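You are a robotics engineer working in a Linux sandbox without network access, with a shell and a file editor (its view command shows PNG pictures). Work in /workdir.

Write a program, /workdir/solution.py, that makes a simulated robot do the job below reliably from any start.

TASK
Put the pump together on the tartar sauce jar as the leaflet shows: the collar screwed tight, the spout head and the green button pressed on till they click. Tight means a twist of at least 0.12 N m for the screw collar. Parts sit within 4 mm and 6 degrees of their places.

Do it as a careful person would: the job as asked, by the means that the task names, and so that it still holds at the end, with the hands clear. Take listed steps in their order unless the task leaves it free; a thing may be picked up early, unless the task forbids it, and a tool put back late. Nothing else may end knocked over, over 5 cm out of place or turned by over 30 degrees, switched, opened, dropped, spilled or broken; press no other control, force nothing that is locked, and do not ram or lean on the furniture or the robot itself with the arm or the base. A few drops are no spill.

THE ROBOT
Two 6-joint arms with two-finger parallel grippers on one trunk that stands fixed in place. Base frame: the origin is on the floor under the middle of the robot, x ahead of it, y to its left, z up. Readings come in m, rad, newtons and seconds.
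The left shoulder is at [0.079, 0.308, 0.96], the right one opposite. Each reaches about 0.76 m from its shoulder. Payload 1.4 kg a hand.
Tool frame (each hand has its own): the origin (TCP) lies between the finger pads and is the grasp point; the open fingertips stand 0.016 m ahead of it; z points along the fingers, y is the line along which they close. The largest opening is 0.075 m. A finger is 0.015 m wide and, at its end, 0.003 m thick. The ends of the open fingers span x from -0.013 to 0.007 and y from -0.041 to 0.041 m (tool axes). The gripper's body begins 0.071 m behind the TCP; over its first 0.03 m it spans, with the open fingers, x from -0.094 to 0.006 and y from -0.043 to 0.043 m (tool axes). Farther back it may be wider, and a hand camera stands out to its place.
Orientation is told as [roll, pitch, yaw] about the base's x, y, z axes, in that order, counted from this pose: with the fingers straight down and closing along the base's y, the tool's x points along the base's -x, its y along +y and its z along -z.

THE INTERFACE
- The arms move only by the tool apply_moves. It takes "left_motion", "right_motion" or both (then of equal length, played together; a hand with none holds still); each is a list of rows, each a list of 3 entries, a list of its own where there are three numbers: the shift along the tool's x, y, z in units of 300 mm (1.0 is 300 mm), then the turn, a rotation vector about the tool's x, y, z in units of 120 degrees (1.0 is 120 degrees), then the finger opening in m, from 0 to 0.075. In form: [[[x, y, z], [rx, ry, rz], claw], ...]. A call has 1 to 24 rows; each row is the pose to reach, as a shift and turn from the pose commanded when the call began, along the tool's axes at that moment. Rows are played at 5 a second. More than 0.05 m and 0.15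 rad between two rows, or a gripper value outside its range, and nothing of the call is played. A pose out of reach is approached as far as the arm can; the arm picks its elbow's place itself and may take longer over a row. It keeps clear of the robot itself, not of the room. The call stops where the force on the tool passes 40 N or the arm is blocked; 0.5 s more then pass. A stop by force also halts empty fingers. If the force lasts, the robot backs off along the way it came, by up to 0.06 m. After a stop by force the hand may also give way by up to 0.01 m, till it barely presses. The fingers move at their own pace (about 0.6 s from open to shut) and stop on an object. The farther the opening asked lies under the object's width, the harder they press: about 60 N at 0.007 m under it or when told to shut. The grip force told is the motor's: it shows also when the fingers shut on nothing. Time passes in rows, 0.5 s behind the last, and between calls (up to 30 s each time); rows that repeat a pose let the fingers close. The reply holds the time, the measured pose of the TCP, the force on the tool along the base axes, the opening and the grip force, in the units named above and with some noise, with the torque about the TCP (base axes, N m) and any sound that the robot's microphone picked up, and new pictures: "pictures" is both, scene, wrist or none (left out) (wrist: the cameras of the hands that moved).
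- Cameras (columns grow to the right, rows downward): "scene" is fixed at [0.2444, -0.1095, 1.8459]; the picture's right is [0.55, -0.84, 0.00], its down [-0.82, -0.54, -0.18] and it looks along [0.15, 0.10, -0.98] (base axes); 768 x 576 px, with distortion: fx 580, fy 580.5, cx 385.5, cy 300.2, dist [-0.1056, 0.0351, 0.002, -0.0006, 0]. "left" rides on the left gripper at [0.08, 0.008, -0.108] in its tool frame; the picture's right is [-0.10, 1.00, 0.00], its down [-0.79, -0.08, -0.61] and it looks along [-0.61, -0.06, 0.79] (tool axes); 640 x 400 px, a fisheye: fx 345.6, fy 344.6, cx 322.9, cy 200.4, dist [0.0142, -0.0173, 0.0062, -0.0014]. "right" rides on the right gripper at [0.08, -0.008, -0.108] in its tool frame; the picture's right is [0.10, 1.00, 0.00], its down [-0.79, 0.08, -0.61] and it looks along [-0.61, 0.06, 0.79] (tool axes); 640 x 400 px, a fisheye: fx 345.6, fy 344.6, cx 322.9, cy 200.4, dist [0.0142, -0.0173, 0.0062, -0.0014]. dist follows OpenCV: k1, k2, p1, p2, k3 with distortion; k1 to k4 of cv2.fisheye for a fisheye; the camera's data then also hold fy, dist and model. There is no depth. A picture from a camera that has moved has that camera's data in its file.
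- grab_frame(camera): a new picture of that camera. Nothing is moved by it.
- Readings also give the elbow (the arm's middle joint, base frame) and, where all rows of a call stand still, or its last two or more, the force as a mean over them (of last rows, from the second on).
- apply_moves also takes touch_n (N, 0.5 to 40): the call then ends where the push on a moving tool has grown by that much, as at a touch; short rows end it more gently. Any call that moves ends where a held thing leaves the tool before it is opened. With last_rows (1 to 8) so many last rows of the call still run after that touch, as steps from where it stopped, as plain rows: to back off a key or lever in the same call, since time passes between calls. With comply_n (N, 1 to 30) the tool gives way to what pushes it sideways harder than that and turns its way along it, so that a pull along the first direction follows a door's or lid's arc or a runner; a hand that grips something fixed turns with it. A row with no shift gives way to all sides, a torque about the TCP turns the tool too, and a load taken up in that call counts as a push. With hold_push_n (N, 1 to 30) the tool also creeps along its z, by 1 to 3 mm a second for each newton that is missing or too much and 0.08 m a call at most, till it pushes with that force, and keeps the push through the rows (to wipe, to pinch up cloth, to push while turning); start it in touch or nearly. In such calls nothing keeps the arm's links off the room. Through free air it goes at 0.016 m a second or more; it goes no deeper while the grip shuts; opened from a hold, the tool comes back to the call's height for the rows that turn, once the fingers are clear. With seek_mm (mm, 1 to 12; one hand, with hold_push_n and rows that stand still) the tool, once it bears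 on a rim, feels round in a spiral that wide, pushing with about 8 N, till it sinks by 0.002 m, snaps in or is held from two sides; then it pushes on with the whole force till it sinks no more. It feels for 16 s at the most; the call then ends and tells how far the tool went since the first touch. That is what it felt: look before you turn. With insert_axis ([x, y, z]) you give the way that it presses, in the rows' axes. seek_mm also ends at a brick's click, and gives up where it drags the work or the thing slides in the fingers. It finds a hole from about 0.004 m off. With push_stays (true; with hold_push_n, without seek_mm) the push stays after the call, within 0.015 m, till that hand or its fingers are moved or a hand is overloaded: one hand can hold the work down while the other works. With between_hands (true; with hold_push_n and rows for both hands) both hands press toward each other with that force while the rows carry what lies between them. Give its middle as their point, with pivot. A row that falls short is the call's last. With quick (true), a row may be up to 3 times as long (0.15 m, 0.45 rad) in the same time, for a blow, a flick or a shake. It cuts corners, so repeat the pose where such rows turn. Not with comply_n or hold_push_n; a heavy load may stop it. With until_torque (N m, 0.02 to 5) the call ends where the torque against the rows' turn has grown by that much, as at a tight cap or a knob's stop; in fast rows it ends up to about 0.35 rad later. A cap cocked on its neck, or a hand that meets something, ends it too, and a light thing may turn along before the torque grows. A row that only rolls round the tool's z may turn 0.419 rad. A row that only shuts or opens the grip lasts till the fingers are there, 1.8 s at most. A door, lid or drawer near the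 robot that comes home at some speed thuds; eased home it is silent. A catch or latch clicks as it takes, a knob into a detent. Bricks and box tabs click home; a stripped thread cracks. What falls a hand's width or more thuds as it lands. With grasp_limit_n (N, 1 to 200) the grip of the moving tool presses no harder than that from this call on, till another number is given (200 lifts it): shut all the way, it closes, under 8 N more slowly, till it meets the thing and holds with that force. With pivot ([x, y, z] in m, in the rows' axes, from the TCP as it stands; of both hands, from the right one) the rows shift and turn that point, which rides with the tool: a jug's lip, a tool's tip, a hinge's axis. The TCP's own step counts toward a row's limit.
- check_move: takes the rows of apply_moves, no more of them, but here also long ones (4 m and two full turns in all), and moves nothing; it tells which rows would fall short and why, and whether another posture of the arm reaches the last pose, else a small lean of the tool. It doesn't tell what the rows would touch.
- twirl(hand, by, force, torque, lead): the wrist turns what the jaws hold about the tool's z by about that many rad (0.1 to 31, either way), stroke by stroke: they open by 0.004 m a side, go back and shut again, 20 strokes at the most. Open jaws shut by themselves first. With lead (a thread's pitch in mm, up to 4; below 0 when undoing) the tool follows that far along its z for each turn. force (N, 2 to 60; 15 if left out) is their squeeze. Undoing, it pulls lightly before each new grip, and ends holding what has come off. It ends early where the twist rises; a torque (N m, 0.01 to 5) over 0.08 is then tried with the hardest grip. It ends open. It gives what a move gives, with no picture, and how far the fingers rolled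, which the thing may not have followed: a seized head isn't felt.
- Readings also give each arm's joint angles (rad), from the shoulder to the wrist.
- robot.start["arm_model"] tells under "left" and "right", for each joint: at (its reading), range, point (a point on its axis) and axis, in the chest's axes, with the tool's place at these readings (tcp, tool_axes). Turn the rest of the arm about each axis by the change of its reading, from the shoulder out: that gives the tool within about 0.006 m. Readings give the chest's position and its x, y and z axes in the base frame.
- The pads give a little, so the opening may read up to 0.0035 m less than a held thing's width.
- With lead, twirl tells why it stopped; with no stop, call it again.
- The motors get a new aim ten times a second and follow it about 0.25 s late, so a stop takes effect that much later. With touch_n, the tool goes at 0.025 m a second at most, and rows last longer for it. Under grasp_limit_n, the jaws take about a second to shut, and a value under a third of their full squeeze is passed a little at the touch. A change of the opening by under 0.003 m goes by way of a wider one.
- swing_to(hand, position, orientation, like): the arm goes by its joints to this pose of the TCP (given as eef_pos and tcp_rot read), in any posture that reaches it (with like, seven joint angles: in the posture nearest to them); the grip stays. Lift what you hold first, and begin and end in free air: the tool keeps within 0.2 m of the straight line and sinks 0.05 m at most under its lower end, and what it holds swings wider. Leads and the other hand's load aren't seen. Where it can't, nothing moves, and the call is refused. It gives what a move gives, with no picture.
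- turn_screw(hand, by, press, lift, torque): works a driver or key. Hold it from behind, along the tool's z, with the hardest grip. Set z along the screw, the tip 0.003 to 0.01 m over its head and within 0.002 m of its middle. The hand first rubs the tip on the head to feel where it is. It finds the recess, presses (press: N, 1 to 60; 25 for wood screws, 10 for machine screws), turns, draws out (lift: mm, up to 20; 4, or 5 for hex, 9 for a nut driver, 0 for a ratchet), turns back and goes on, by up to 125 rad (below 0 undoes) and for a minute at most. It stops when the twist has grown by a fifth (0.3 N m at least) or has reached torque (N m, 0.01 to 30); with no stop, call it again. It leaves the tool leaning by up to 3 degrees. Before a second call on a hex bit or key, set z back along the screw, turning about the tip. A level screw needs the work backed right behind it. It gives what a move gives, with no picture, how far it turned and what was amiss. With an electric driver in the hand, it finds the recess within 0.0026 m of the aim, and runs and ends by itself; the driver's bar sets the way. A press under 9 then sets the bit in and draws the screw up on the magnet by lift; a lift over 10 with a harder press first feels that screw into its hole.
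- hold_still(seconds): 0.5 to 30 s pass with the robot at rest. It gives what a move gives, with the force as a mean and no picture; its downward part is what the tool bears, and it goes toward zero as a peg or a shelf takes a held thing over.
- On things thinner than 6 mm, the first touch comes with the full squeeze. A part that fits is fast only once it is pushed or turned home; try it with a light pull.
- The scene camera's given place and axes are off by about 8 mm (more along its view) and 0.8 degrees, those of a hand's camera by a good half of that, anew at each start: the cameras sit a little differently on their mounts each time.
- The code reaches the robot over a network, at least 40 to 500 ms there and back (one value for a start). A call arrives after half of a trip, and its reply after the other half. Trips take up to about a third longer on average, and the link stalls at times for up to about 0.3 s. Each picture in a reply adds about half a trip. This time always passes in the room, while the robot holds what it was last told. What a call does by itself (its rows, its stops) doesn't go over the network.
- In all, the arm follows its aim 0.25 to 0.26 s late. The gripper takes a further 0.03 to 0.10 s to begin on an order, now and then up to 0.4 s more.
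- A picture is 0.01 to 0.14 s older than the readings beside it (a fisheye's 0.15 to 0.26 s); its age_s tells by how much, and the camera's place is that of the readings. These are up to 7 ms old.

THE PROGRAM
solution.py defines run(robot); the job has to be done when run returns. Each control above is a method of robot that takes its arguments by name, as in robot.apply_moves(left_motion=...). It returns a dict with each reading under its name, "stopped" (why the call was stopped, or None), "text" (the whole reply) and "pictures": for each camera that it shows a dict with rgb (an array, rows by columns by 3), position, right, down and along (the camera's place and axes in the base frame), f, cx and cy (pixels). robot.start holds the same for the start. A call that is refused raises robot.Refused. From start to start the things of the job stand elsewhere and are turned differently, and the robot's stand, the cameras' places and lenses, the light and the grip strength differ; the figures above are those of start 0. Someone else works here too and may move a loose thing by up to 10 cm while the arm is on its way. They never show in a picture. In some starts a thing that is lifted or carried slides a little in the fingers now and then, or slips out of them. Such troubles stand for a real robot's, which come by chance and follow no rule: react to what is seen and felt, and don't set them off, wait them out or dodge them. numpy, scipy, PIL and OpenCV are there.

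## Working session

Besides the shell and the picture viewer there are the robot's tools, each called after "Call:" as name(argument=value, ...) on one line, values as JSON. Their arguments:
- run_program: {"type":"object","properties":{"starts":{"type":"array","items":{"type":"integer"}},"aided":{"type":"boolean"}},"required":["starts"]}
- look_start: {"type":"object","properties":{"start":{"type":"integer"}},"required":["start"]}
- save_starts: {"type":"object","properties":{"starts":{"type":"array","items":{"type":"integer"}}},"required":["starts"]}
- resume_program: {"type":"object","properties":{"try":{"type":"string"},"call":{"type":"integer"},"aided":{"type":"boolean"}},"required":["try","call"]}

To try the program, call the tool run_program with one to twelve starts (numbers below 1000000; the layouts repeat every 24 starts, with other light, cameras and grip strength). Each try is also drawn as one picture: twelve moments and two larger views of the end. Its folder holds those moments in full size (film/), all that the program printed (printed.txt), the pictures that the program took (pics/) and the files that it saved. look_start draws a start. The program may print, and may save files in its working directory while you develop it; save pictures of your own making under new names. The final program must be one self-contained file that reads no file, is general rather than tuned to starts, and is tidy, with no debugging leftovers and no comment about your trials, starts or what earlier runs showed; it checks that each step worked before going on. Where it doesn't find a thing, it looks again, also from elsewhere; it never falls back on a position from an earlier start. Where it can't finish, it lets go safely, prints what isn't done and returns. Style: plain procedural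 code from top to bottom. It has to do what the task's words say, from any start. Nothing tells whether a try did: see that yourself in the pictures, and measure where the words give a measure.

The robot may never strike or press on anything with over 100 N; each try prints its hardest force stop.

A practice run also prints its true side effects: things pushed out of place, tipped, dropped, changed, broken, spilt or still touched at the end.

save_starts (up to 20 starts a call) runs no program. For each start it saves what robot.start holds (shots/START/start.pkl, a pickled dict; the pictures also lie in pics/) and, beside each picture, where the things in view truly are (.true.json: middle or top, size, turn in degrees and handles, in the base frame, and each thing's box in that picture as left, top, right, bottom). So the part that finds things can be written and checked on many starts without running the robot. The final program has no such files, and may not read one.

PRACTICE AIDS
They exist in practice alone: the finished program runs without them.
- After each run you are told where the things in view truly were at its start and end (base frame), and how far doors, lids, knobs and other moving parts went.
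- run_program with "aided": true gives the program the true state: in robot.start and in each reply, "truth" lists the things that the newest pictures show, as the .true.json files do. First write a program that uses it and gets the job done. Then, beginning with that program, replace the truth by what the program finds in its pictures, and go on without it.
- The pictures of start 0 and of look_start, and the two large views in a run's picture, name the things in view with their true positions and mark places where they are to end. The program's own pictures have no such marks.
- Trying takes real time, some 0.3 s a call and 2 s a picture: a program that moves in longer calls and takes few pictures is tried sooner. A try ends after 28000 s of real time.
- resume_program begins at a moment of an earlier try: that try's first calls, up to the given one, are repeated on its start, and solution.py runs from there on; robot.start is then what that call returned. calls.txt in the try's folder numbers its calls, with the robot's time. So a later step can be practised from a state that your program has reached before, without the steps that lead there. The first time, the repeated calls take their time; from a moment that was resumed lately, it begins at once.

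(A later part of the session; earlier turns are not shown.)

Call:
run_program(starts=[204,205,206,207,208,209,210,211,212,213,214,215], aided=false)

```text
start 204: the program ran to its end; ended at 966 s after 442 calls; force stops 0; side effects: none; picture: runs/035_start204/film.png
truly, at the start (base frame, m): steel sauce jar middle [0.554, 0.055, 0.802], turned 46.0 degrees; square jar lid middle [0.509, 0.249, 0.765], turned 26.0 degrees; pump barrel middle [0.43, 0.381, 0.815], turned -132.0 degrees; valve ball middle [0.367, 0.053, 0.747], turned -177.0 degrees; pump spring middle [0.344, 0.423, 0.775], turned 16.0 degrees; pump plunger middle [0.525, -0.11, 0.801], turned -90.0 degrees; portion ring middle [0.436, 0.137, 0.745], turned 95.0 degrees; portion ring middle [0.274, 0.061, 0.745], turned 145.0 degrees; screw collar middle [0.591, -0.272, 0.76], turned -58.0 degrees; spout head middle [0.44, -0.191, 0.766], turned -90.0 degrees; push button middle [0.368, -0.019, 0.748], turned -169.0 degrees; grey pump board middle [0.439, 0.28, 0.755], turned -89.0 degrees; grey spout board middle [0.445, -0.175, 0.75], turned -90.0 degrees
truly, at the end (base frame, m): steel sauce jar middle [0.455, 0.064, 0.802], turned 48.0 degrees; square jar lid middle [0.455, 0.065, 0.875], turned -133.0 degrees; pump plunger middle [0.456, 0.065, 0.917], turned -54.0 degrees; portion ring middle [0.456, 0.065, 0.92], turned 77.0 degrees; portion ring middle [0.456, 0.064, 0.931], turned -151.0 degrees; screw collar middle [0.455, 0.065, 0.899], turned 6.0 degrees; spout head middle [0.431, 0.036, 0.973], turned 48.0 degrees; push button middle [0.456, 0.065, 0.993], turned 160.0 degrees; grey pump board middle [0.439, 0.28, 0.755], turned -89.0 degrees
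Setback: the left arm had to keep clear of the robot.
The pump is together.

start 205: the program ran to its end; ended at 894 s after 415 calls; force stops 0; side effects: none; picture: runs/035_start205/film.png
truly, at the start (base frame, m): steel sauce jar middle [0.573, 0.005, 0.802], turned 34.0 degrees; square jar lid middle [0.563, 0.221, 0.765], turned -119.0 degrees; pump barrel middle [0.377, 0.077, 0.807], turned -30.0 degrees; valve ball middle [0.44, -0.032, 0.747], turned 0.0 degrees; pump spring middle [0.435, 0.233, 0.783], turned -147.0 degrees; pump plunger middle [0.575, -0.16, 0.801], turned -90.0 degrees; portion ring middle [0.544, -0.38, 0.745], turned -35.0 degrees; portion ring middle [0.688, -0.185, 0.745], turned 170.0 degrees; screw collar middle [0.357, -0.095, 0.76], turned -94.0 degrees; spout head middle [0.402, -0.393, 0.758], turned 53.0 degrees; push button middle [0.34, 0.001, 0.748], turned 9.0 degrees; grey spout board middle [0.495, -0.225, 0.75], turned -90.0 degrees; grey pump board middle [0.516, 0.263, 0.755], turned -98.0 degrees
truly, at the end (base frame, m): steel sauce jar middle [0.416, 0.047, 0.802], turned 34.0 degrees; square jar lid middle [0.416, 0.047, 0.875], turned -148.0 degrees; pump plunger middle [0.416, 0.047, 0.917], turned -67.0 degrees; portion ring middle [0.416, 0.046, 0.919], turned -65.0 degrees; portion ring middle [0.416, 0.047, 0.93], turned -177.0 degrees; screw collar middle [0.416, 0.047, 0.898], turned -170.0 degrees; spout head middle [0.384, 0.026, 0.973], turned 34.0 degrees; push button middle [0.416, 0.046, 0.993], turned -65.0 degrees
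The pump is together.

start 206: the program ran to its end; ended at 820 s after 384 calls; force stops 0; side effects: none; picture: runs/035_start206/film.png
truly, at the start (base frame, m): steel sauce jar middle [0.458, -0.1, 0.802], turned 35.0 degrees; square jar lid middle [0.487, 0.143, 0.765], turned 7.0 degrees; pump barrel middle [0.301, 0.158, 0.815], turned 170.0 degrees; valve ball middle [0.615, -0.113, 0.747], turned 131.0 degrees; pump spring middle [0.307, 0.086, 0.783], turned 110.0 degrees; pump plunger middle [0.525, -0.26, 0.8], turned -90.0 degrees; portion ring middle [0.485, -0.429, 0.753], turned -166.0 degrees; portion ring middle [0.476, -0.365, 0.753], turned -136.0 degrees; screw collar middle [0.377, -0.385, 0.763], turned -45.0 degrees; spout head middle [0.377, -0.483, 0.758], turned -150.0 degrees; push button middle [0.453, -0.234, 0.756], turned 37.0 degrees; grey pump board middle [0.43, 0.164, 0.755], turned -93.0 degrees; grey spout board middle [0.445, -0.325, 0.75], turned -90.0 degrees
truly, at the end (base frame, m): steel sauce jar middle [0.458, -0.1, 0.802], turned 35.0 degrees; square jar lid middle [0.458, -0.1, 0.875], turned 33.0 degrees; pump plunger middle [0.459, -0.1, 0.917], turned -66.0 degrees; portion ring middle [0.459, -0.1, 0.931], turned 166.0 degrees; portion ring middle [0.458, -0.1, 0.92], turned -86.0 degrees; screw collar middle [0.458, -0.1, 0.899], turned -8.0 degrees; spout head middle [0.427, -0.122, 0.973], turned 34.0 degrees; push button middle [0.459, -0.101, 0.993], turned 47.0 degrees; grey spout board middle [0.445, -0.325, 0.75], turned -90.0 degrees
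Setback: the button isn't where it was.
The pump is together.

start 207: the program ran to its end; ended at 915 s after 430 calls; force stops 0; side effects: none; picture: runs/035_start207/film.png
truly, at the start (base frame, m): steel sauce jar middle [0.5, 0.024, 0.802], turned -162.0 degrees; square jar lid middle [0.606, 0.263, 0.765], turned -62.0 degrees; pump barrel middle [0.371, 0.361, 0.807], turned -143.0 degrees; valve ball middle [0.367, 0.047, 0.747], turned 93.0 degrees; pump spring middle [0.532, 0.145, 0.783], turned 8.0 degrees; pump plunger middle [0.575, -0.16, 0.801], turned -90.0 degrees; portion ring middle [0.549, -0.087, 0.745], turned -105.0 degrees; portion ring middle [0.326, -0.34, 0.745], turned 119.0 degrees; screw collar middle [0.487, -0.349, 0.761], turned -83.0 degrees; spout head middle [0.37, -0.152, 0.762], turned 167.0 degrees; push button middle [0.677, -0.29, 0.748], turned 38.0 degrees; grey spout board middle [0.495, -0.225, 0.75], turned -90.0 degrees; grey pump board middle [0.495, 0.235, 0.755], turned -90.0 degrees
truly, at the end (base frame, m): steel sauce jar middle [0.45, -0.023, 0.802], turned -163.0 degrees; square jar lid middle [0.451, -0.022, 0.875], turned -164.0 degrees; pump plunger middle [0.451, -0.022, 0.917], turned -139.0 degrees; portion ring middle [0.451, -0.022, 0.92], turned 141.0 degrees; portion ring middle [0.451, -0.022, 0.931], turned 73.0 degrees; screw collar middle [0.451, -0.022, 0.899], turned -13.0 degrees; spout head middle [0.488, -0.011, 0.972], turned -163.0 degrees; push button middle [0.452, -0.022, 0.993], turned 47.0 degrees
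Setback: the jar isn't where it was.
The pump is together.

start 208: the program ran to its end; ended at 913 s after 371 calls; force stops 0; side effects: none; picture: runs/035_start208/film.png
truly, at the start (base frame, m): steel sauce jar middle [0.478, -0.075, 0.802], turned -89.0 degrees; square jar lid middle [0.535, 0.224, 0.765], turned 34.0 degrees; pump barrel middle [0.516, 0.345, 0.807], turned 121.0 degrees; valve ball middle [0.388, 0.086, 0.755], turned -76.0 degrees; pump spring middle [0.338, -0.034, 0.775], turned -173.0 degrees; pump plunger middle [0.525, -0.21, 0.8], turned -90.0 degrees; portion ring middle [0.57, 0.033, 0.745], turned 51.0 degrees; portion ring middle [0.566, -0.336, 0.753], turned -153.0 degrees; screw collar middle [0.303, -0.106, 0.755], turned 22.0 degrees; spout head middle [0.429, -0.47, 0.758], turned 39.0 degrees; push button middle [0.449, -0.198, 0.756], turned -59.0 degrees; grey pump board middle [0.445, 0.185, 0.755], turned -90.0 degrees; grey spout board middle [0.445, -0.275, 0.75], turned -90.0 degrees
truly, at the end (base frame, m): steel sauce jar middle [0.446, -0.049, 0.802], turned -87.0 degrees; square jar lid middle [0.446, -0.049, 0.875], turned 1.0 degrees; pump plunger middle [0.447, -0.049, 0.917], turned -132.0 degrees; portion ring middle [0.447, -0.049, 0.931], turned 112.0 degrees; portion ring middle [0.446, -0.049, 0.92], turned -102.0 degrees; screw collar middle [0.446, -0.049, 0.899], turned -88.0 degrees; spout head middle [0.445, -0.011, 0.973], turned -87.0 degrees; push button middle [0.447, -0.049, 0.993], turned -13.0 degrees; grey spout board middle [0.445, -0.275, 0.75], turned -90.0 degrees
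The pump is together.

start 209: the program ran to its end; ended at 1019 s after 466 calls; force stops 0; side effects: none; picture: runs/035_start209/film.png
truly, at the start (base frame, m): steel sauce jar middle [0.586, 0.006, 0.802], turned -61.0 degrees; square jar lid middle [0.52, 0.356, 0.764], turned -48.0 degrees; pump barrel middle [0.662, 0.184, 0.807], turned 83.0 degrees; valve ball middle [0.45, 0.077, 0.747], turned 179.0 degrees; pump spring middle [0.432, -0.001, 0.775], turned 141.0 degrees; pump plunger middle [0.572, -0.156, 0.801], turned -93.0 degrees; portion ring middle [0.414, -0.375, 0.745], turned 78.0 degrees; portion ring middle [0.444, -0.112, 0.753], turned 25.0 degrees; screw collar middle [0.491, -0.393, 0.755], turned -156.0 degrees; spout head middle [0.484, -0.233, 0.766], turned -93.0 degrees; push button middle [0.358, 0.037, 0.748], turned 38.0 degrees; grey spout board middle [0.489, -0.217, 0.75], turned -93.0 degrees; grey pump board middle [0.492, 0.233, 0.755], turned -90.0 degrees
truly, at the end (base frame, m): steel sauce jar middle [0.43, 0.013, 0.802], turned -63.0 degrees; square jar lid middle [0.429, 0.013, 0.875], turned 116.0 degrees; pump plunger middle [0.43, 0.013, 0.917], turned -145.0 degrees; portion ring middle [0.43, 0.013, 0.931], turned 117.0 degrees; portion ring middle [0.429, 0.013, 0.92], turned -3.0 degrees; screw collar middle [0.429, 0.013, 0.899], turned -177.0 degrees; spout head middle [0.411, 0.046, 0.974], turned -60.0 degrees; push button middle [0.43, 0.013, 0.993], turned 109.0 degrees; grey pump board middle [0.492, 0.234, 0.755], turned -90.0 degrees
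The pump is together.

start 210: the program ran to its end; ended at 1207 s after 651 calls; force stops 0; side effects: none; picture: runs/035_start210/film.png
truly, at the start (base frame, m): steel sauce jar middle [0.456, 0.002, 0.802], turned 109.0 degrees; square jar lid middle [0.526, 0.19, 0.765], turned 77.0 degrees; pump barrel middle [0.282, 0.199, 0.807], turned 129.0 degrees; valve ball middle [0.426, 0.34, 0.755], turned -131.0 degrees; pump spring middle [0.288, 0.089, 0.751], turned -44.0 degrees; pump plunger middle [0.525, -0.16, 0.8], turned -90.0 degrees; portion ring middle [0.641, -0.126, 0.745], turned 147.0 degrees; portion ring middle [0.319, 0.071, 0.745], turned -144.0 degrees; screw collar middle [0.339, -0.147, 0.763], turned -145.0 degrees; spout head middle [0.384, -0.415, 0.758], turned 145.0 degrees; push button middle [0.295, -0.055, 0.748], turned -39.0 degrees; grey spout board middle [0.445, -0.225, 0.75], turned -90.0 degrees; grey pump board middle [0.445, 0.235, 0.755], turned -90.0 degrees
truly, at the end (base frame, m): steel sauce jar middle [0.414, 0.002, 0.802], turned 112.0 degrees; square jar lid middle [0.415, 0.002, 0.875], turned 110.0 degrees; pump plunger middle [0.415, 0.002, 0.918], turned -45.0 degrees; portion ring middle [0.416, 0.002, 0.931], turned 155.0 degrees; portion ring middle [0.414, 0.002, 0.92], turned -68.0 degrees; screw collar middle [0.415, 0.002, 0.899], turned 135.0 degrees; spout head middle [0.525, -0.283, 0.758], turned 109.0 degrees; push button middle [0.295, -0.055, 0.748], turned -39.0 degrees; grey pump board middle [0.445, 0.235, 0.755], turned -90.0 degrees
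Setback: the lid doesn't go in.
Setback: the lid doesn't go in.
Setback: the barrel slipped out of the fingers.
Setback: the spout slipped out of the fingers.
Setback: there is no way to take the spout to its place.
Setback: there is no way to take the spout to its place.
Setback: there is no way to take the spout to its place.
Setback: there is no way to take the spout to its place.
Setback: there is no way to take the spout to its place.
Setback: there is no way to take the spout to its place.
Setback: there is no way to take the spout to its place.
Not done: setting the spout in, setting the button in.

start 211: the program ran to its end; ended at 903 s after 446 calls; force stops 0; side effects: none; picture: runs/035_start211/film.png
truly, at the start (base frame, m): steel sauce jar middle [0.64, 0.075, 0.802], turned 166.0 degrees; square jar lid middle [0.529, 0.312, 0.765], turned -175.0 degrees; pump barrel middle [0.397, 0.354, 0.815], turned -65.0 degrees; valve ball middle [0.39, 0.012, 0.747], turned -147.0 degrees; pump spring middle [0.333, 0.066, 0.775], turned 157.0 degrees; pump plunger middle [0.575, -0.11, 0.801], turned -90.0 degrees; portion ring middle [0.33, -0.107, 0.745], turned 57.0 degrees; portion ring middle [0.374, -0.056, 0.75], turned 39.0 degrees; screw collar middle [0.47, -0.174, 0.763], turned -31.0 degrees; spout head middle [0.656, -0.269, 0.758], turned 69.0 degrees; push button middle [0.625, -0.126, 0.756], turned 150.0 degrees; grey pump board middle [0.503, 0.311, 0.755], turned -93.0 degrees; grey spout board middle [0.495, -0.175, 0.75], turned -90.0 degrees
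truly, at the end (base frame, m): steel sauce jar middle [0.456, 0.088, 0.802], turned 167.0 degrees; square jar lid middle [0.456, 0.087, 0.875], turned -103.0 degrees; pump plunger middle [0.455, 0.087, 0.917], turned -54.0 degrees; portion ring middle [0.456, 0.087, 0.919], turned 105.0 degrees; portion ring middle [0.456, 0.087, 0.93], turned -61.0 degrees; screw collar middle [0.456, 0.087, 0.898], turned -44.0 degrees; spout head middle [0.493, 0.079, 0.973], turned 168.0 degrees; push button middle [0.455, 0.087, 0.993], turned -155.0 degrees; grey pump board middle [0.503, 0.311, 0.755], turned -93.0 degrees
Setback: the ring isn't where it was.
The pump is together.

start 212: the program ran to its end; ended at 855 s after 412 calls; force stops 0; side effects: none; picture: runs/035_start212/film.png
truly, at the start (base frame, m): steel sauce jar middle [0.463, 0.041, 0.802], turned -82.0 degrees; square jar lid middle [0.491, 0.22, 0.765], turned -5.0 degrees; pump barrel middle [0.357, 0.166, 0.807], turned -67.0 degrees; valve ball middle [0.291, -0.117, 0.747], turned -146.0 degrees; pump spring middle [0.356, -0.012, 0.775], turned -46.0 degrees; pump plunger middle [0.525, -0.11, 0.8], turned -90.0 degrees; portion ring middle [0.6, 0.043, 0.745], turned -147.0 degrees; portion ring middle [0.572, -0.024, 0.745], turned -173.0 degrees; screw collar middle [0.382, -0.176, 0.763], turned 80.0 degrees; spout head middle [0.3, 0.08, 0.758], turned -2.0 degrees; push button middle [0.54, -0.173, 0.756], turned 119.0 degrees; grey spout board middle [0.445, -0.175, 0.75], turned -90.0 degrees; grey pump board middle [0.462, 0.306, 0.755], turned -89.0 degrees
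truly, at the end (base frame, m): steel sauce jar middle [0.463, 0.041, 0.802], turned -82.0 degrees; square jar lid middle [0.463, 0.041, 0.875], turned 97.0 degrees; pump plunger middle [0.463, 0.04, 0.917], turned -58.0 degrees; portion ring middle [0.464, 0.041, 0.919], turned -89.0 degrees; portion ring middle [0.464, 0.041, 0.93], turned 102.0 degrees; screw collar middle [0.463, 0.041, 0.898], turned 58.0 degrees; spout head middle [0.457, 0.078, 0.973], turned -80.0 degrees; push button middle [0.463, 0.04, 0.993], turned 169.0 degrees; grey pump board middle [0.462, 0.306, 0.755], turned -89.0 degrees
The pump is together.

start 213: the program ran to its end; ended at 969 s after 398 calls; force stops 0; side effects: pump ball on the floor; picture: runs/035_start213/film.png
truly, at the start (base frame, m): steel sauce jar middle [0.595, -0.017, 0.802], turned -76.0 degrees; square jar lid middle [0.423, 0.087, 0.762], turned 83.0 degrees; pump barrel middle [0.409, 0.305, 0.815], turned 28.0 degrees; valve ball middle [0.426, -0.117, 0.755], turned 16.0 degrees; pump spring middle [0.52, 0.208, 0.783], turned -105.0 degrees; pump plunger middle [0.525, -0.16, 0.801], turned -90.0 degrees; portion ring middle [0.297, 0.043, 0.745], turned -18.0 degrees; portion ring middle [0.279, -0.313, 0.745], turned -102.0 degrees; screw collar middle [0.593, -0.331, 0.76], turned -97.0 degrees; spout head middle [0.401, -0.383, 0.758], turned -177.0 degrees; push button middle [0.564, -0.244, 0.756], turned 51.0 degrees; grey pump board middle [0.445, 0.235, 0.755], turned -90.0 degrees; grey spout board middle [0.445, -0.225, 0.75], turned -90.0 degrees
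truly, at the end (base frame, m): steel sauce jar middle [0.414, -0.009, 0.802], turned -87.0 degrees; square jar lid middle [0.412, -0.007, 0.875], turned -177.0 degrees; pump barrel middle [0.412, -0.007, 0.842], turned -72.0 degrees; pump spring middle [0.384, 0.384, 0.775], turned -89.0 degrees; pump plunger middle [0.525, -0.16, 0.801], turned -90.0 degrees; portion ring middle [0.297, 0.043, 0.745], turned -18.0 degrees; portion ring middle [0.279, -0.313, 0.745], turned -102.0 degrees; screw collar middle [0.593, -0.331, 0.76], turned -97.0 degrees; spout head middle [0.401, -0.383, 0.758], turned -177.0 degrees; push button middle [0.564, -0.244, 0.756], turned 51.0 degrees; grey pump board middle [0.445, 0.235, 0.755], turned -90.0 degrees; grey spout board middle [0.445, -0.225, 0.75], turned -90.0 degrees
Setback: the fingers missed the ball.
Setback: the ball isn't where it was.
Setback: the ball isn't where it was.
Setback: the ball isn't where it was.
Setback: the ball isn't where it was.
Setback: the ball isn't where it was.
Setback: the ball isn't where it was.
Setback: the ball isn't where it was.
Not done: setting the ball in, setting the spring in, setting the plunger in, setting the collar in, screwing the collar tight, setting the ring in, setting the ring in, setting the spout in, setting the button in.

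start 214: the program ran to its end; ended at 912 s after 469 calls; force stops 0; side effects: none; picture: runs/035_start214/film.png
truly, at the start (base frame, m): steel sauce jar middle [0.474, -0.019, 0.802], turned -90.0 degrees; square jar lid middle [0.564, 0.281, 0.765], turned 18.0 degrees; pump barrel middle [0.584, 0.059, 0.807], turned 174.0 degrees; valve ball middle [0.287, 0.233, 0.747], turned -161.0 degrees; pump spring middle [0.305, 0.065, 0.775], turned 90.0 degrees; pump plunger middle [0.525, -0.21, 0.801], turned -90.0 degrees; portion ring middle [0.601, -0.009, 0.745], turned 157.0 degrees; portion ring middle [0.3, -0.067, 0.745], turned 1.0 degrees; screw collar middle [0.357, -0.086, 0.755], turned 89.0 degrees; spout head middle [0.444, -0.4, 0.762], turned -64.0 degrees; push button middle [0.546, -0.391, 0.754], turned -78.0 degrees; grey spout board middle [0.445, -0.275, 0.75], turned -90.0 degrees; grey pump board middle [0.458, 0.232, 0.755], turned -89.0 degrees
truly, at the end (base frame, m): steel sauce jar middle [0.424, 0.011, 0.802], turned -92.0 degrees; square jar lid middle [0.423, 0.012, 0.875], turned -92.0 degrees; pump barrel middle [0.572, 0.151, 0.765], turned -179.0 degrees; valve ball middle [0.287, 0.233, 0.747], turned -161.0 degrees; pump spring middle [0.305, 0.065, 0.775], turned 90.0 degrees; pump plunger middle [0.525, -0.21, 0.801], turned -90.0 degrees; portion ring middle [0.601, -0.009, 0.745], turned 157.0 degrees; portion ring middle [0.3, -0.067, 0.745], turned 1.0 degrees; screw collar middle [0.357, -0.086, 0.755], turned 89.0 degrees; spout head middle [0.444, -0.4, 0.762], turned -64.0 degrees; push button middle [0.546, -0.391, 0.754], turned -78.0 degrees; grey spout board middle [0.445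, -0.275, 0.75], turned -90.0 degrees
Setback: the lid doesn't go in.
Setback: the lid doesn't go in.
Setback: the lid doesn't go in.
Setback: the lid doesn't go in.
Setback: the jar isn't where it was.
Setback: the barrel slipped out of the fingers.
Setback: the barrel isn't where it was.
Setback: there is no way to take the barrel to its place.
Setback: there is no way to take the barrel to its place.
Setback: there is no way to take the barrel to its place.
Setback: there is no way to take the barrel to its place.
Setback: there is no way to take the barrel to its place.
Setback: there is no way to take the barrel to its place.
Not done: setting the barrel in, setting the ball in, setting the spring in, setting the plunger in, setting the collar in, screwing the collar tight, setting the ring in, setting the ring in, setting the spout in, setting the button in.

start 215: the program ran to its end; ended at 888 s after 405 calls; force stops 0; side effects: none; picture: runs/035_start215/film.png
truly, at the start (base frame, m): steel sauce jar middle [0.575, -0.017, 0.802], turned -89.0 degrees; square jar lid middle [0.462, 0.169, 0.765], turned -40.0 degrees; pump barrel middle [0.423, 0.006, 0.807], turned 27.0 degrees; valve ball middle [0.5, 0.279, 0.755], turned -35.0 degrees; pump spring middle [0.501, 0.402, 0.775], turned 46.0 degrees; pump plunger middle [0.575, -0.21, 0.801], turned -90.0 degrees; portion ring middle [0.635, -0.344, 0.751], turned -79.0 degrees; portion ring middle [0.556, -0.271, 0.753], turned -93.0 degrees; screw collar middle [0.396, -0.368, 0.763], turned 75.0 degrees; spout head middle [0.513, -0.403, 0.762], turned -151.0 degrees; push button middle [0.4, -0.441, 0.748], turned -86.0 degrees; grey pump board middle [0.464,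 0.197, 0.755], turned -90.0 degrees; grey spout board middle [0.495, -0.275, 0.75], turned -90.0 degrees
truly, at the end (base frame, m): steel sauce jar middle [0.447, -0.051, 0.802], turned -92.0 degrees; square jar lid middle [0.449, -0.049, 0.875], turned -2.0 degrees; pump plunger middle [0.449, -0.05, 0.917], turned -41.0 degrees; portion ring middle [0.45, -0.049, 0.931], turned -47.0 degrees; portion ring middle [0.449, -0.05, 0.92], turned -78.0 degrees; screw collar middle [0.449, -0.049, 0.899], turned 116.0 degrees; spout head middle [0.449, -0.011, 0.972], turned -90.0 degrees; push button middle [0.449, -0.049, 0.993], turned -6.0 degrees; grey spout board middle [0.495, -0.275, 0.75], turned -90.0 degrees
The pump is together.
```

```bash
cd /workdir/runs; ls 035_start210 035_start210/film; ls 035_start210/pics | wc -l;  ls 035_start210/pics | tail -12; head -c 1500 035_start210/calls.txt; echo; tail -n 5 035_start210/calls.txt | cut -c1-300; cat 035_start210/pics/$(ls 035_start210/pics | grep json | tail -2 | head -1); cat ../dev/rs2.py
```

```text
035_start210:
calls.txt
film
film.png
pics
printed.txt
solution.py

035_start210/film:
00_0s.png
01_60s.png
02_113s.png
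03_157s.png
04_248s.png
05_345s.png
06_523s.png
07_691s.png
08_858s.png
09_1010s.png
10_1187s.png
11_1207s.png
386
669_right.json
669_right.png
688_right.json
688_right.png
691_right.json
691_right.png
693_scene.json
693_scene.png
694_scene.json
694_scene.png
699_scene.json
699_scene.png
1 1.4 s swing_to
2 2.8 s swing_to
3 6.5 s apply_moves
4 9.0 s apply_moves
5 11.8 s apply_moves
6 15.6 s apply_moves
7 19.2 s apply_moves
8 22.1 s apply_moves
9 25.7 s apply_moves
10 29.4 s apply_moves
11 32.4 s apply_moves
12 34.9 s apply_moves
13 59.6 s apply_moves
14 62.2 s apply_moves
15 63.0 s apply_moves
16 65.3 s apply_moves
17 66.3 s apply_moves
18 67.6 s apply_moves
19 69.0 s apply_moves
20 70.4 s apply_moves
21 71.9 s apply_moves
22 73.3 s apply_moves
23 74.8 s apply_moves
24 76.2 s apply_moves
25 77.7 s apply_moves
26 79.1 s apply_moves
27 80.6 s apply_moves
28 82.0 s apply_moves
29 83.3 s apply_moves
30 85.3 s apply_moves
31 86.1 s apply_moves
32 92.2 s apply_moves
33 93.0 s apply_moves
34 95.5 s apply_moves
35 96.5 s apply_moves
36 98.6 s apply_moves
37 100.2 s apply_moves
38 102.5 s apply_moves
39 106.9 s apply_moves
40 112.2 s apply_moves
41 113.1 s apply_moves
42 114.9 s apply_moves
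43 115.9 s apply_moves
44 116.9 s apply_moves
45 118.0 s apply_moves
46 119.0 s apply_moves
47 120.0 s apply_moves
48 121.1 s apply_moves
49 122.1 s apply_moves
50 123.2 s apply_moves
51 124.0 s apply_moves
52 125.4 s apply_moves
53 126.5 s apply_moves
54 127.5 s apply_moves
55 128.5 s apply_moves
56 129.6 s apply_moves
57 130.6 s apply_moves
58 131.7 s apply_moves
59 132.7 s apply_moves
60 133.5 s apply_moves
61 134.9 s apply_moves
62 136.0 s apply_moves
63 137.0 s apply_moves
64 138.0 s apply_moves
65 139.1 s apply_moves
66 140.1 s apply_moves
67 141.2 s apply_moves
68 142.2 s app
647 1201.8 s apply_moves
648 1203.0 s apply_moves
649 1204.0 s apply_moves
650 1205.4 s apply_moves
651 1206.5 s apply_moves
{"position": [0.1479, -0.1152, 1.7849], "right": [0.5132, -0.8583, 0.0], "down": [-0.831, -0.4969, -0.25], "along": [0.2146, 0.1283, -0.9682], "f": 625.6, "cx": 385.5, "cy": 300.2, "fy": 626.1, "dist": [-0.1056, 0.0351, 0.002, -0.0006, 0], "model": "radial", "age_s": 0.094}from re_survey import *
from data import *
import time
for d in sys.argv[1:]:
    log=[];core.note=lambda *a:log.append(a)
    w,views=rebuild(d);s=int(d.split('start')[1]);t0=time.time()
    for a in w['arms'].values(): a['errors']=ERROR_GUESS.copy()
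    w.update(things=[],sureness=np.diag(np.tile(ERROR_SPREAD,2)**-2),marks=np.zeros((0,2)),looks=np.zeros((0,128),np.float32))
    register(w,views[:-1],.08);register(w,views[-1:],.01);print(d,[v['ties'] for v in views],len(w['marks']))
    survey(w,views);T=true_world(s%24)[2];out=[]
    for g in w['things']:
        tt=[t for t in T if t['kind']==g['kind']]
        if tt: out.append('%s %.2f d%.0f'%(g['kind'],g['score'],min(norm(middle_of(t)-middle_of(g)) for t in tt)*1e3))
    print('  ',len(w['things']),*out,'%.0fs'%(time.time()-t0),flush=True)
```

View /workdir/runs/035_start210/film.png

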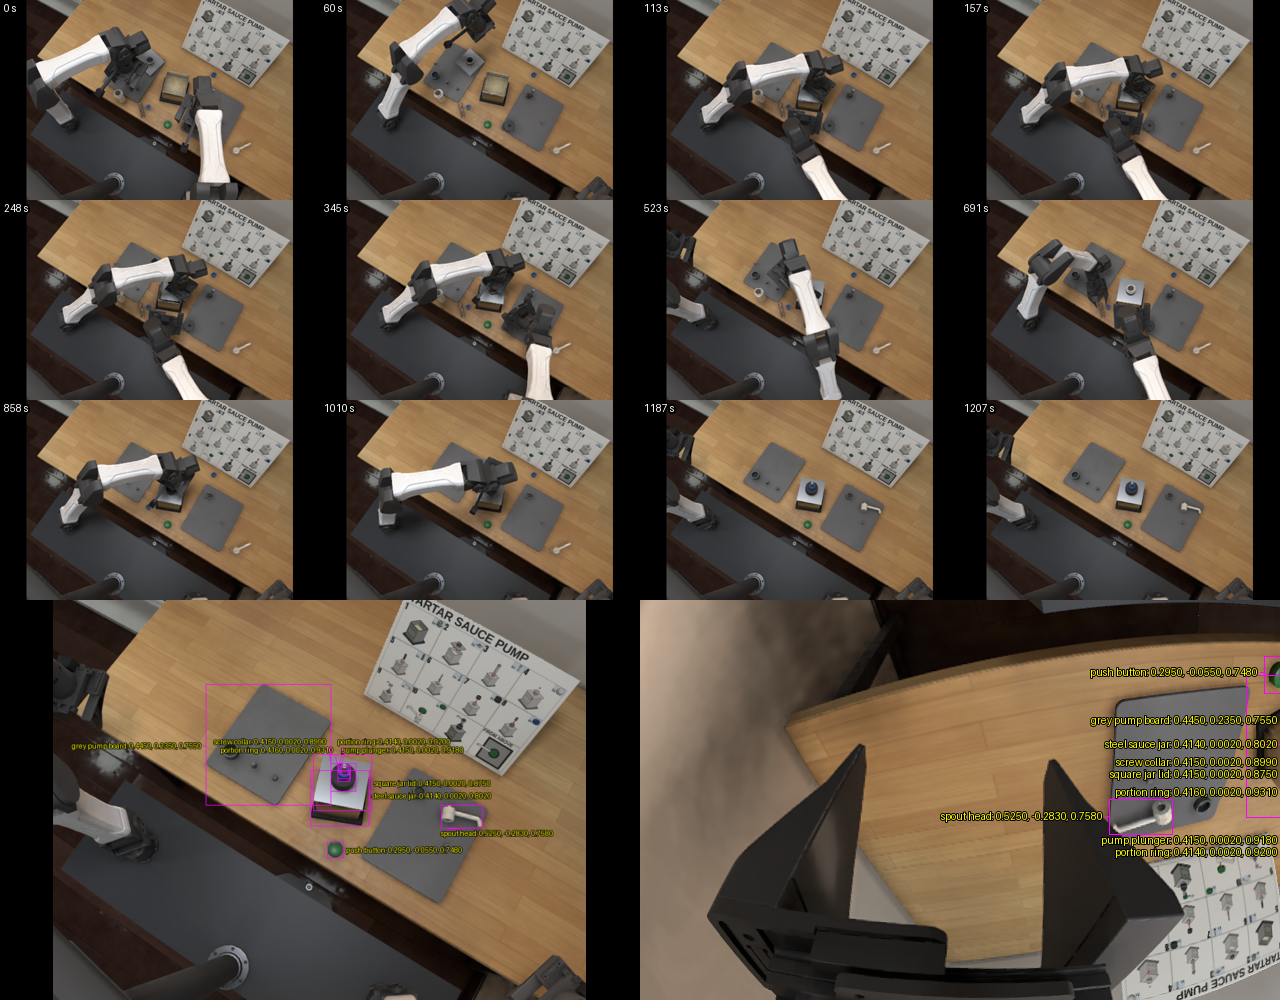

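View /workdir/runs/035_start214/film.png

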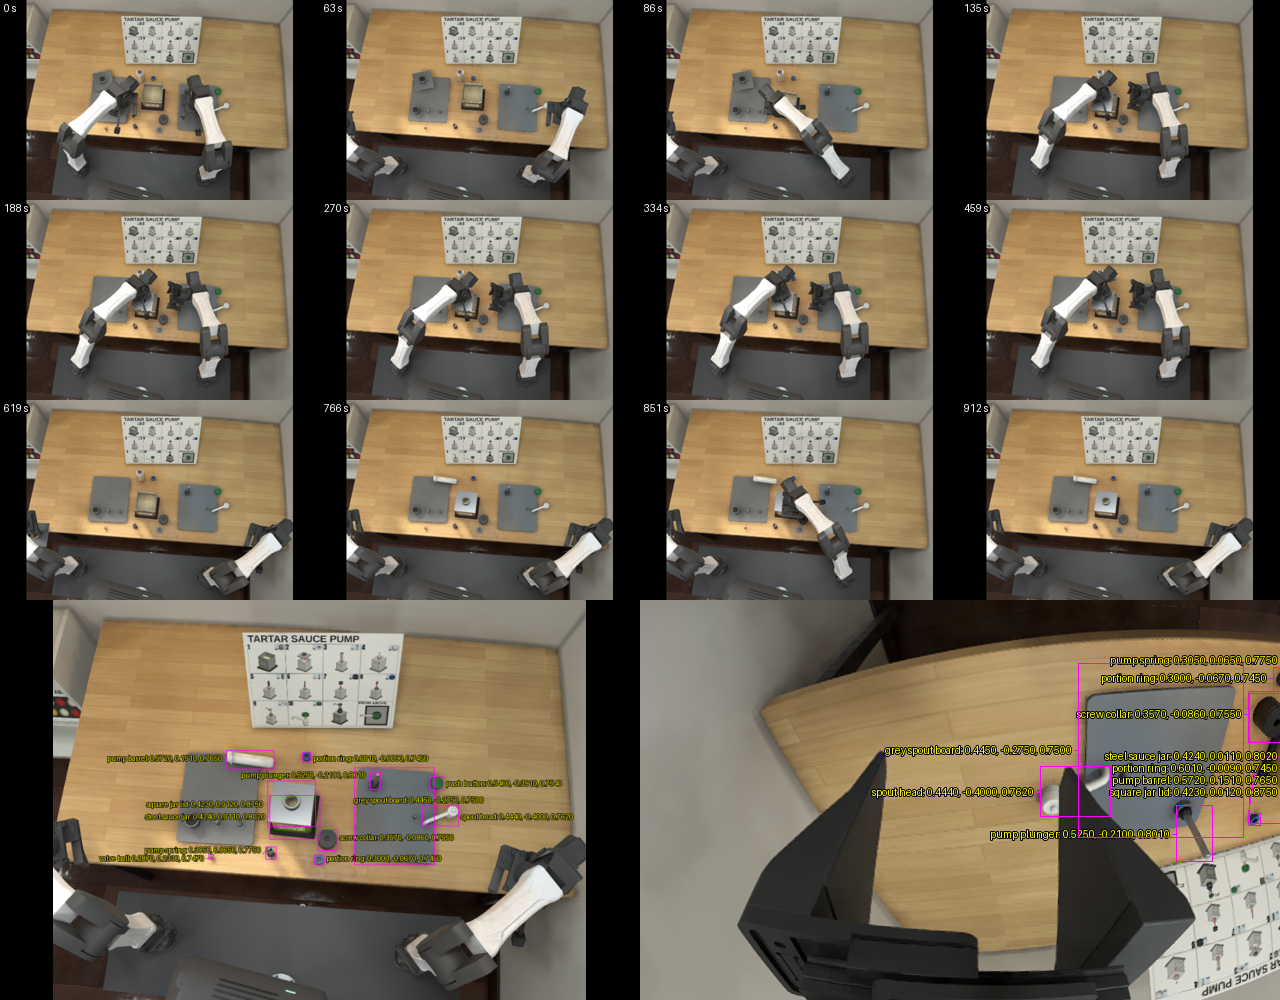

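```bash
cd /workdir; sed -n '110,$p' src/50_plan.py
```

```text
    poses = compose((np.broadcast_to(place[0], axes.shape[:-1]), axes), invert(thing["grasp"]))
    for lift in (.002, .006, .012):
        cost = ease(arm, raised(poses, lift), (0, rise / 2 - lift, rise - lift), arm["gap"] + .008, lying(world)) + 40 * poses[1][:, 2, 1] ** 2
        if np.isfinite(cost.min()):
            return place[0], axes[cost.argmin()]


def plan_place(world, arm, place, rise):
    place = best_turn(world, arm, place, rise)
    if place is None:
        raise NoWay(f"the {arm['held']['kind']} can't be brought to its place as it is held")
    return place


def fits_in(world, thing, place, things):
    """Whether a thing would stand free at the place, with all of its foot on one floor."""
    points = edges(dict(thing, pose=place), UP * 9)[0]
    feet = points[points[:, 2] < points[:, 2].min() + .004, None] + heading(np.arange(4) * np.pi / 2) * .01
    return distance(things, points + UP * .012).min() > .009 and np.ptp(floor_height(things, feet)) == 0 and inland(world, feet).min() > .005


def free_spots(world, thing, things, arms, count=8):
    """Places on the table or a board where a thing could stand with room for the fingers, the handiest for the arms first."""
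    foot = norm(SHAPES[thing["kind"]][0]["half"]) + SHAPES[thing["kind"]][0]["radius"]
    spots = GRID[::3, ::3].reshape(-1, 3)
    floors = floor_height(things, spots[:, None] + heading(np.arange(12) * np.pi / 6) * (foot + .011))
    spots = spots * [1, 1, 0] + UP * floors[:, :1]
    near = np.min([distance([other], np.c_[spots[:, :2], np.full(len(spots), TABLE + height)], within=.2) - foot - margin for other in things
                   for height, margin in ((.0135, .02), (.06, .05)) if "board" not in other["kind"]], 0)
    for board in [other for other in things if "board" in other["kind"]]:
        for part in SHAPES[board["kind"]][1:]:
            near = np.minimum(near, norm((spots - compose(board["pose"], part["pose"])[0])[:, :2]) - part["radius"] - foot - .02)
    reach = np.max([np.abs(norm(spots[:, :2] - arm["points"][0][:2]) - .39) for arm in arms], 0)
    cost = norm(spots - thing["pose"][0]) + 4 * np.maximum(reach - .08, 0) - 3 * np.minimum(near, .025)
    cost[(near < 0) | (np.ptp(floors, axis=1) > 0) | (inland(world, spots) < foot + .017)] = np.inf
    chosen = []
    while len(chosen) < count and np.isfinite(cost.min()):
        chosen.append(spots[cost.argmin()])
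        cost[norm(spots - chosen[-1]) < .07] = np.inf
    return chosen


def plan_shift(world, thing, picks, things, onward=(0, 0)):
    """The cost, arm, grip and place for standing a thing elsewhere, from where it is easy to take on at the onward costs."""
    kind, arms, best = thing["kind"], list(world["arms"].values()), (np.inf, None, None, None)
    first = np.min(picks, (1, 2)).argmin()
    last = (np.min(onward, (1, 2)) + (np.arange(2) != first)).argmin() if np.ndim(onward) > 1 else first
    for count, position in enumerate(free_spots(world, thing, things, [arms[first], arms[last]]) if np.isfinite(np.min(picks)) else []):
        there = [ease(arm, compose((position, np.eye(3)), grips(kind)), (0, .02, .045), min(GRIPS[kind][1] + .014, WIDE), things) for arm in arms]
        for steps in range(24):
            turned = np.roll(there, -steps, 1)
            cost = np.min(turned + picks) + min(np.min(own + grip_costs(kind) + later) for own, later in zip(turned, onward)) + .3 * count
            place = position, turn(UP * steps * np.pi / 12)
            if cost < best[0] and fits_in(world, thing, place, things):
                best = cost, turned + picks, place
        if best[0] < 3 + .5 * count:
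            break
    return (best[0], *best_grip(world, kind, best[1])[1:], best[2]) if np.isfinite(best[0]) else best


def plan_turn(world, thing, things, onward):
    """The cost, arm, grip and place for laying a fallen part elsewhere, turned so that it is easy to stand up or to take on at the onward costs."""
    arms, gap, best = list(world["arms"].values()), GRIPS[thing["kind"]][1] + .014, (np.inf, None, None, None)
    holds, points = body_grips(thing)[0], edges(thing, UP * 9)[0]
    arm, picks = min(zip(arms, body_costs(world, thing, things)), key=lambda pair: pair[1].min())
    lie = thing["pose"][0] - np.r_[points.mean(0)[:2], points[:, 2].min() - .0005], thing["pose"][1]
    onward = np.minimum(onward, np.where((TILTS > -.8) & (TILTS < 1), 3, np.inf))
    for count, position in enumerate(free_spots(world, thing, things, [arm], 12) if np.isfinite(picks.min()) else []):
        for place in [compose((position, turn(UP * steps * np.pi / 6)), lie) for steps in range(12)]:
            later = (pick_costs(world, dict(thing, pose=place), things) + onward).min() if fits_in(world, thing, place, things) else np.inf
            if later + picks.min() < best[0]:
                cost = later + picks + ease(arm, compose(place, holds), (0, .02, .045), gap, things)
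                best = min(best, (cost.min(), arm, tuple(part[cost.argmin()] for part in holds), place), key=lambda plan: plan[0])
        if best[0] < picks.min() + 5 + .5 * count:
            break
    note("TURN", thing["kind"], picks.min(), best[0], best[3] and best[3][0])  #DBG
    return best
```

```bash
cd /workdir/runs; cat ../dev/sheet.py; cat ../dev/re_survey.py; for s in 210 214 213; do echo $s; ls 035_start$s/pics | grep png | sed 's/.png//;s/_left/L/;s/_right/R/;s/_scene/S/' | tr '\n' ' '; echo; done
```

```text
import sys,cv2,numpy as np,os
def sheet(files,out,cols=2,scale=1,flip=False):
    ims=[]
    for f in files:
        im=cv2.imread(f) if isinstance(f,str) else f
        if flip: im=im[::-1,::-1].copy()
        if scale!=1: im=cv2.resize(im,None,fx=scale,fy=scale,interpolation=cv2.INTER_AREA if scale<1 else cv2.INTER_CUBIC)
        if isinstance(f,str): cv2.putText(im,os.path.basename(f)[:-4],(4,14),0,.45,(0,255,255),1)
        ims.append(im)
    H=max(i.shape[0] for i in ims);W=max(i.shape[1] for i in ims)
    rows=(len(ims)+cols-1)//cols;S=np.zeros((H*rows,W*cols,3),np.uint8)
    for k,im in enumerate(ims): S[k//cols*H:k//cols*H+im.shape[0],k%cols*W:k%cols*W+im.shape[1]]=im
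    cv2.imwrite(out,S)
if __name__=='__main__':
    sheet(sys.argv[4:],'/workdir/pics/s.png',int(sys.argv[1]),float(sys.argv[2]),int(sys.argv[3]))
# rebuilds the views of a try's look round from its saved pictures
from core import *
import core, json, glob, pickle, os, sys
from PIL import Image
def picture(f):
    return dict(json.load(open(f[:-4]+'.json')), rgb=np.array(Image.open(f).convert('RGB')))
def rebuild(d):
    d='/workdir/runs/'+d; cache=d+'/rebuilt.pkl'
    if os.path.exists(cache): return pickle.load(open(cache,'rb'))
    w=pickle.load(open(sorted(glob.glob(d+'/cp*.pkl'),key=lambda f:int(f.split('/cp')[1].split('_')[0]))[0],'rb'));w['reply']=dict(t=0)
    views=[];last={}
    for n,a in w['arms'].items(): a['fix']=SAME;a['held']=None;last[n]=None
    for step in range(10):
        pics={}
        for n,a in w['arms'].items():
            p=pics[n]=picture(sorted(glob.glob(f'{d}/pics/*_{n}.png'))[step+1]);s=a['side']
            cam=np.array([.08,.0085*s,-.1083]),turn(turn_vector(np.array([[-.0976*s,.9952,0],[-.787,-.0772*s,-.6121],[-.6092,-.0597*s,.7908]]).T))
            read=compose((np.array(p['position']),turn(turn_vector(np.array([p['right'],p['down'],p['along']]).T))),invert(cam))
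            a['q']=angles_for(a,read,solve(a,read)[0])[0];a['play']=np.zeros(6) if last[n] is None else np.tanh((a['q']-last[n])/.01);last[n]=a['q']
            a['gap']=LOOKOUTS[step if s>0 else 9-step][-1]
        views+=[new_view(w,n,pics[n]) for n in pics]
    for v in views: register(w,[v],.015)
    for n,a in w['arms'].items(): a['q']=a['zero'];a['gap']=WIDE
    sc=new_view(w,'scene',picture(d+'/pics/000_scene.png'));register(w,[sc],.01)
    pickle.dump((w,views+[sc]),open(cache,'wb'));return w,views+[sc]
210
000L 000R 000S 003L 003R 005L 005R 006L 006R 008L 008R 009L 009R 011L 011R 012L 012R 014L 014R 015L 015R 017L 017R 021L 041L 044L 054L 054R 066L 066R 076L 076R 087L 087R 097L 097R 107L 107R 117L 117R 122L 122R 132L 132R 142L 142R 151L 151R 161L 161R 171L 171R 181L 181R 185L 185R 195L 195R 200L 200R 213L 213R 217L 217R 221L 221R 226L 226R 230L 230R 234L 234R 239L 239R 246L 246R 256L 263L 273L 273R 280L 280R 282L 282R 286L 286R 289L 289R 294L 294R 298L 298R 303L 303R 305L 317L 319L 323R 325R 328S 330L 332L 336R 339R 342S 344L 352L 352R 359L 359R 363L 363R 367L 367R 371L 371R 376L 376R 382L 382R 383L 383R 384L 384R 387L 387R 391L 391R 394L 394R 395L 395R 398L 398R 402L 402R 416L 416R 419L 426L 426R 429L 429R 432L 432R 435L 444L 444R 447L 447R 452L 452R 458L 458R 461R 472L 472R 481L 481R 489L 489R 491R 499L 499R 502L 502R 511L 511R 515L 579L 579R 582L 592L 592R 602L 602R 610L 610R 612R 627L 627R 636L 636R 643L 643R 645R 658R 669R 688R 691R 693S 694S 699S 
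214
000L 000R 000S 003L 003R 005L 005R 006L 006R 008L 008R 009L 009R 011L 011R 012L 012R 014L 014R 015L 015R 017L 017R 021R 039R 042L 061L 061R 065L 065R 070L 070R 081L 081R 086L 086R 094L 094R 099L 099R 105L 105R 113L 113R 125L 125R 134L 134R 142L 142R 147L 147R 152L 152R 157L 157R 162L 162R 167L 167R 173L 173R 183L 190L 200L 200R 211L 211R 220L 220R 230L 230R 239L 239R 249L 249R 258L 258R 263L 263R 268L 268R 276L 276R 280L 280R 284L 284R 289L 289R 294L 294R 305L 305R 309L 309R 313L 313R 319L 319R 323L 323R 327L 327R 336L 336R 341L 341R 345L 345R 351L 351R 361L 368L 378L 378R 381L 381R 389R 391R 393S 396L 396R 405L 405R 408L 408R 414L 414R 416L 432L 435L 438R 440R 442S 444L 446L 450R 452R 455S 457R 459R 461S 463L 465L 470R 472R 474S 476L 481L 483L 488R 491R 493S 499L 501L 505R 507R 509S 
213
000L 000R 000S 003L 003R 005L 005R 006L 006R 008L 008R 009L 009R 011L 011R 012L 012R 014L 014R 015L 015R 017L 017R 020L 029L 038R 069R 072L 083L 083R 094L 094R 105L 105R 107L 107R 113L 113R 115L 126L 126R 129L 129R 132L 132R 145L 145R 147R 163L 167R 169R 171S 173L 175L 180R 182R 185S 187L 189L 191S 193L 198L 201L 203S 205L 207L 212R 214R 217S 220L 222L 227R 229R 231S 234L 239L 242L 244S 246L 248L 252R 255R 258S 260L 267L 274L 279L 281L 283S 285L 287L 291R 293R 297S 299L 301L 303S 306L 308L 312R 314R 317S 319L 324L 326L 328S 330L 332L 336R 338R 341S 344L 346L 350R 352R 354S 356L 358L 363R 365R 368S 370L 377L 383L 388L 391L 393S 395L 397L 401R 403R 406S 408L 410L 412S 414L 419L 421L 423S 425L 427L 431R 433R 436S 438L 
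```

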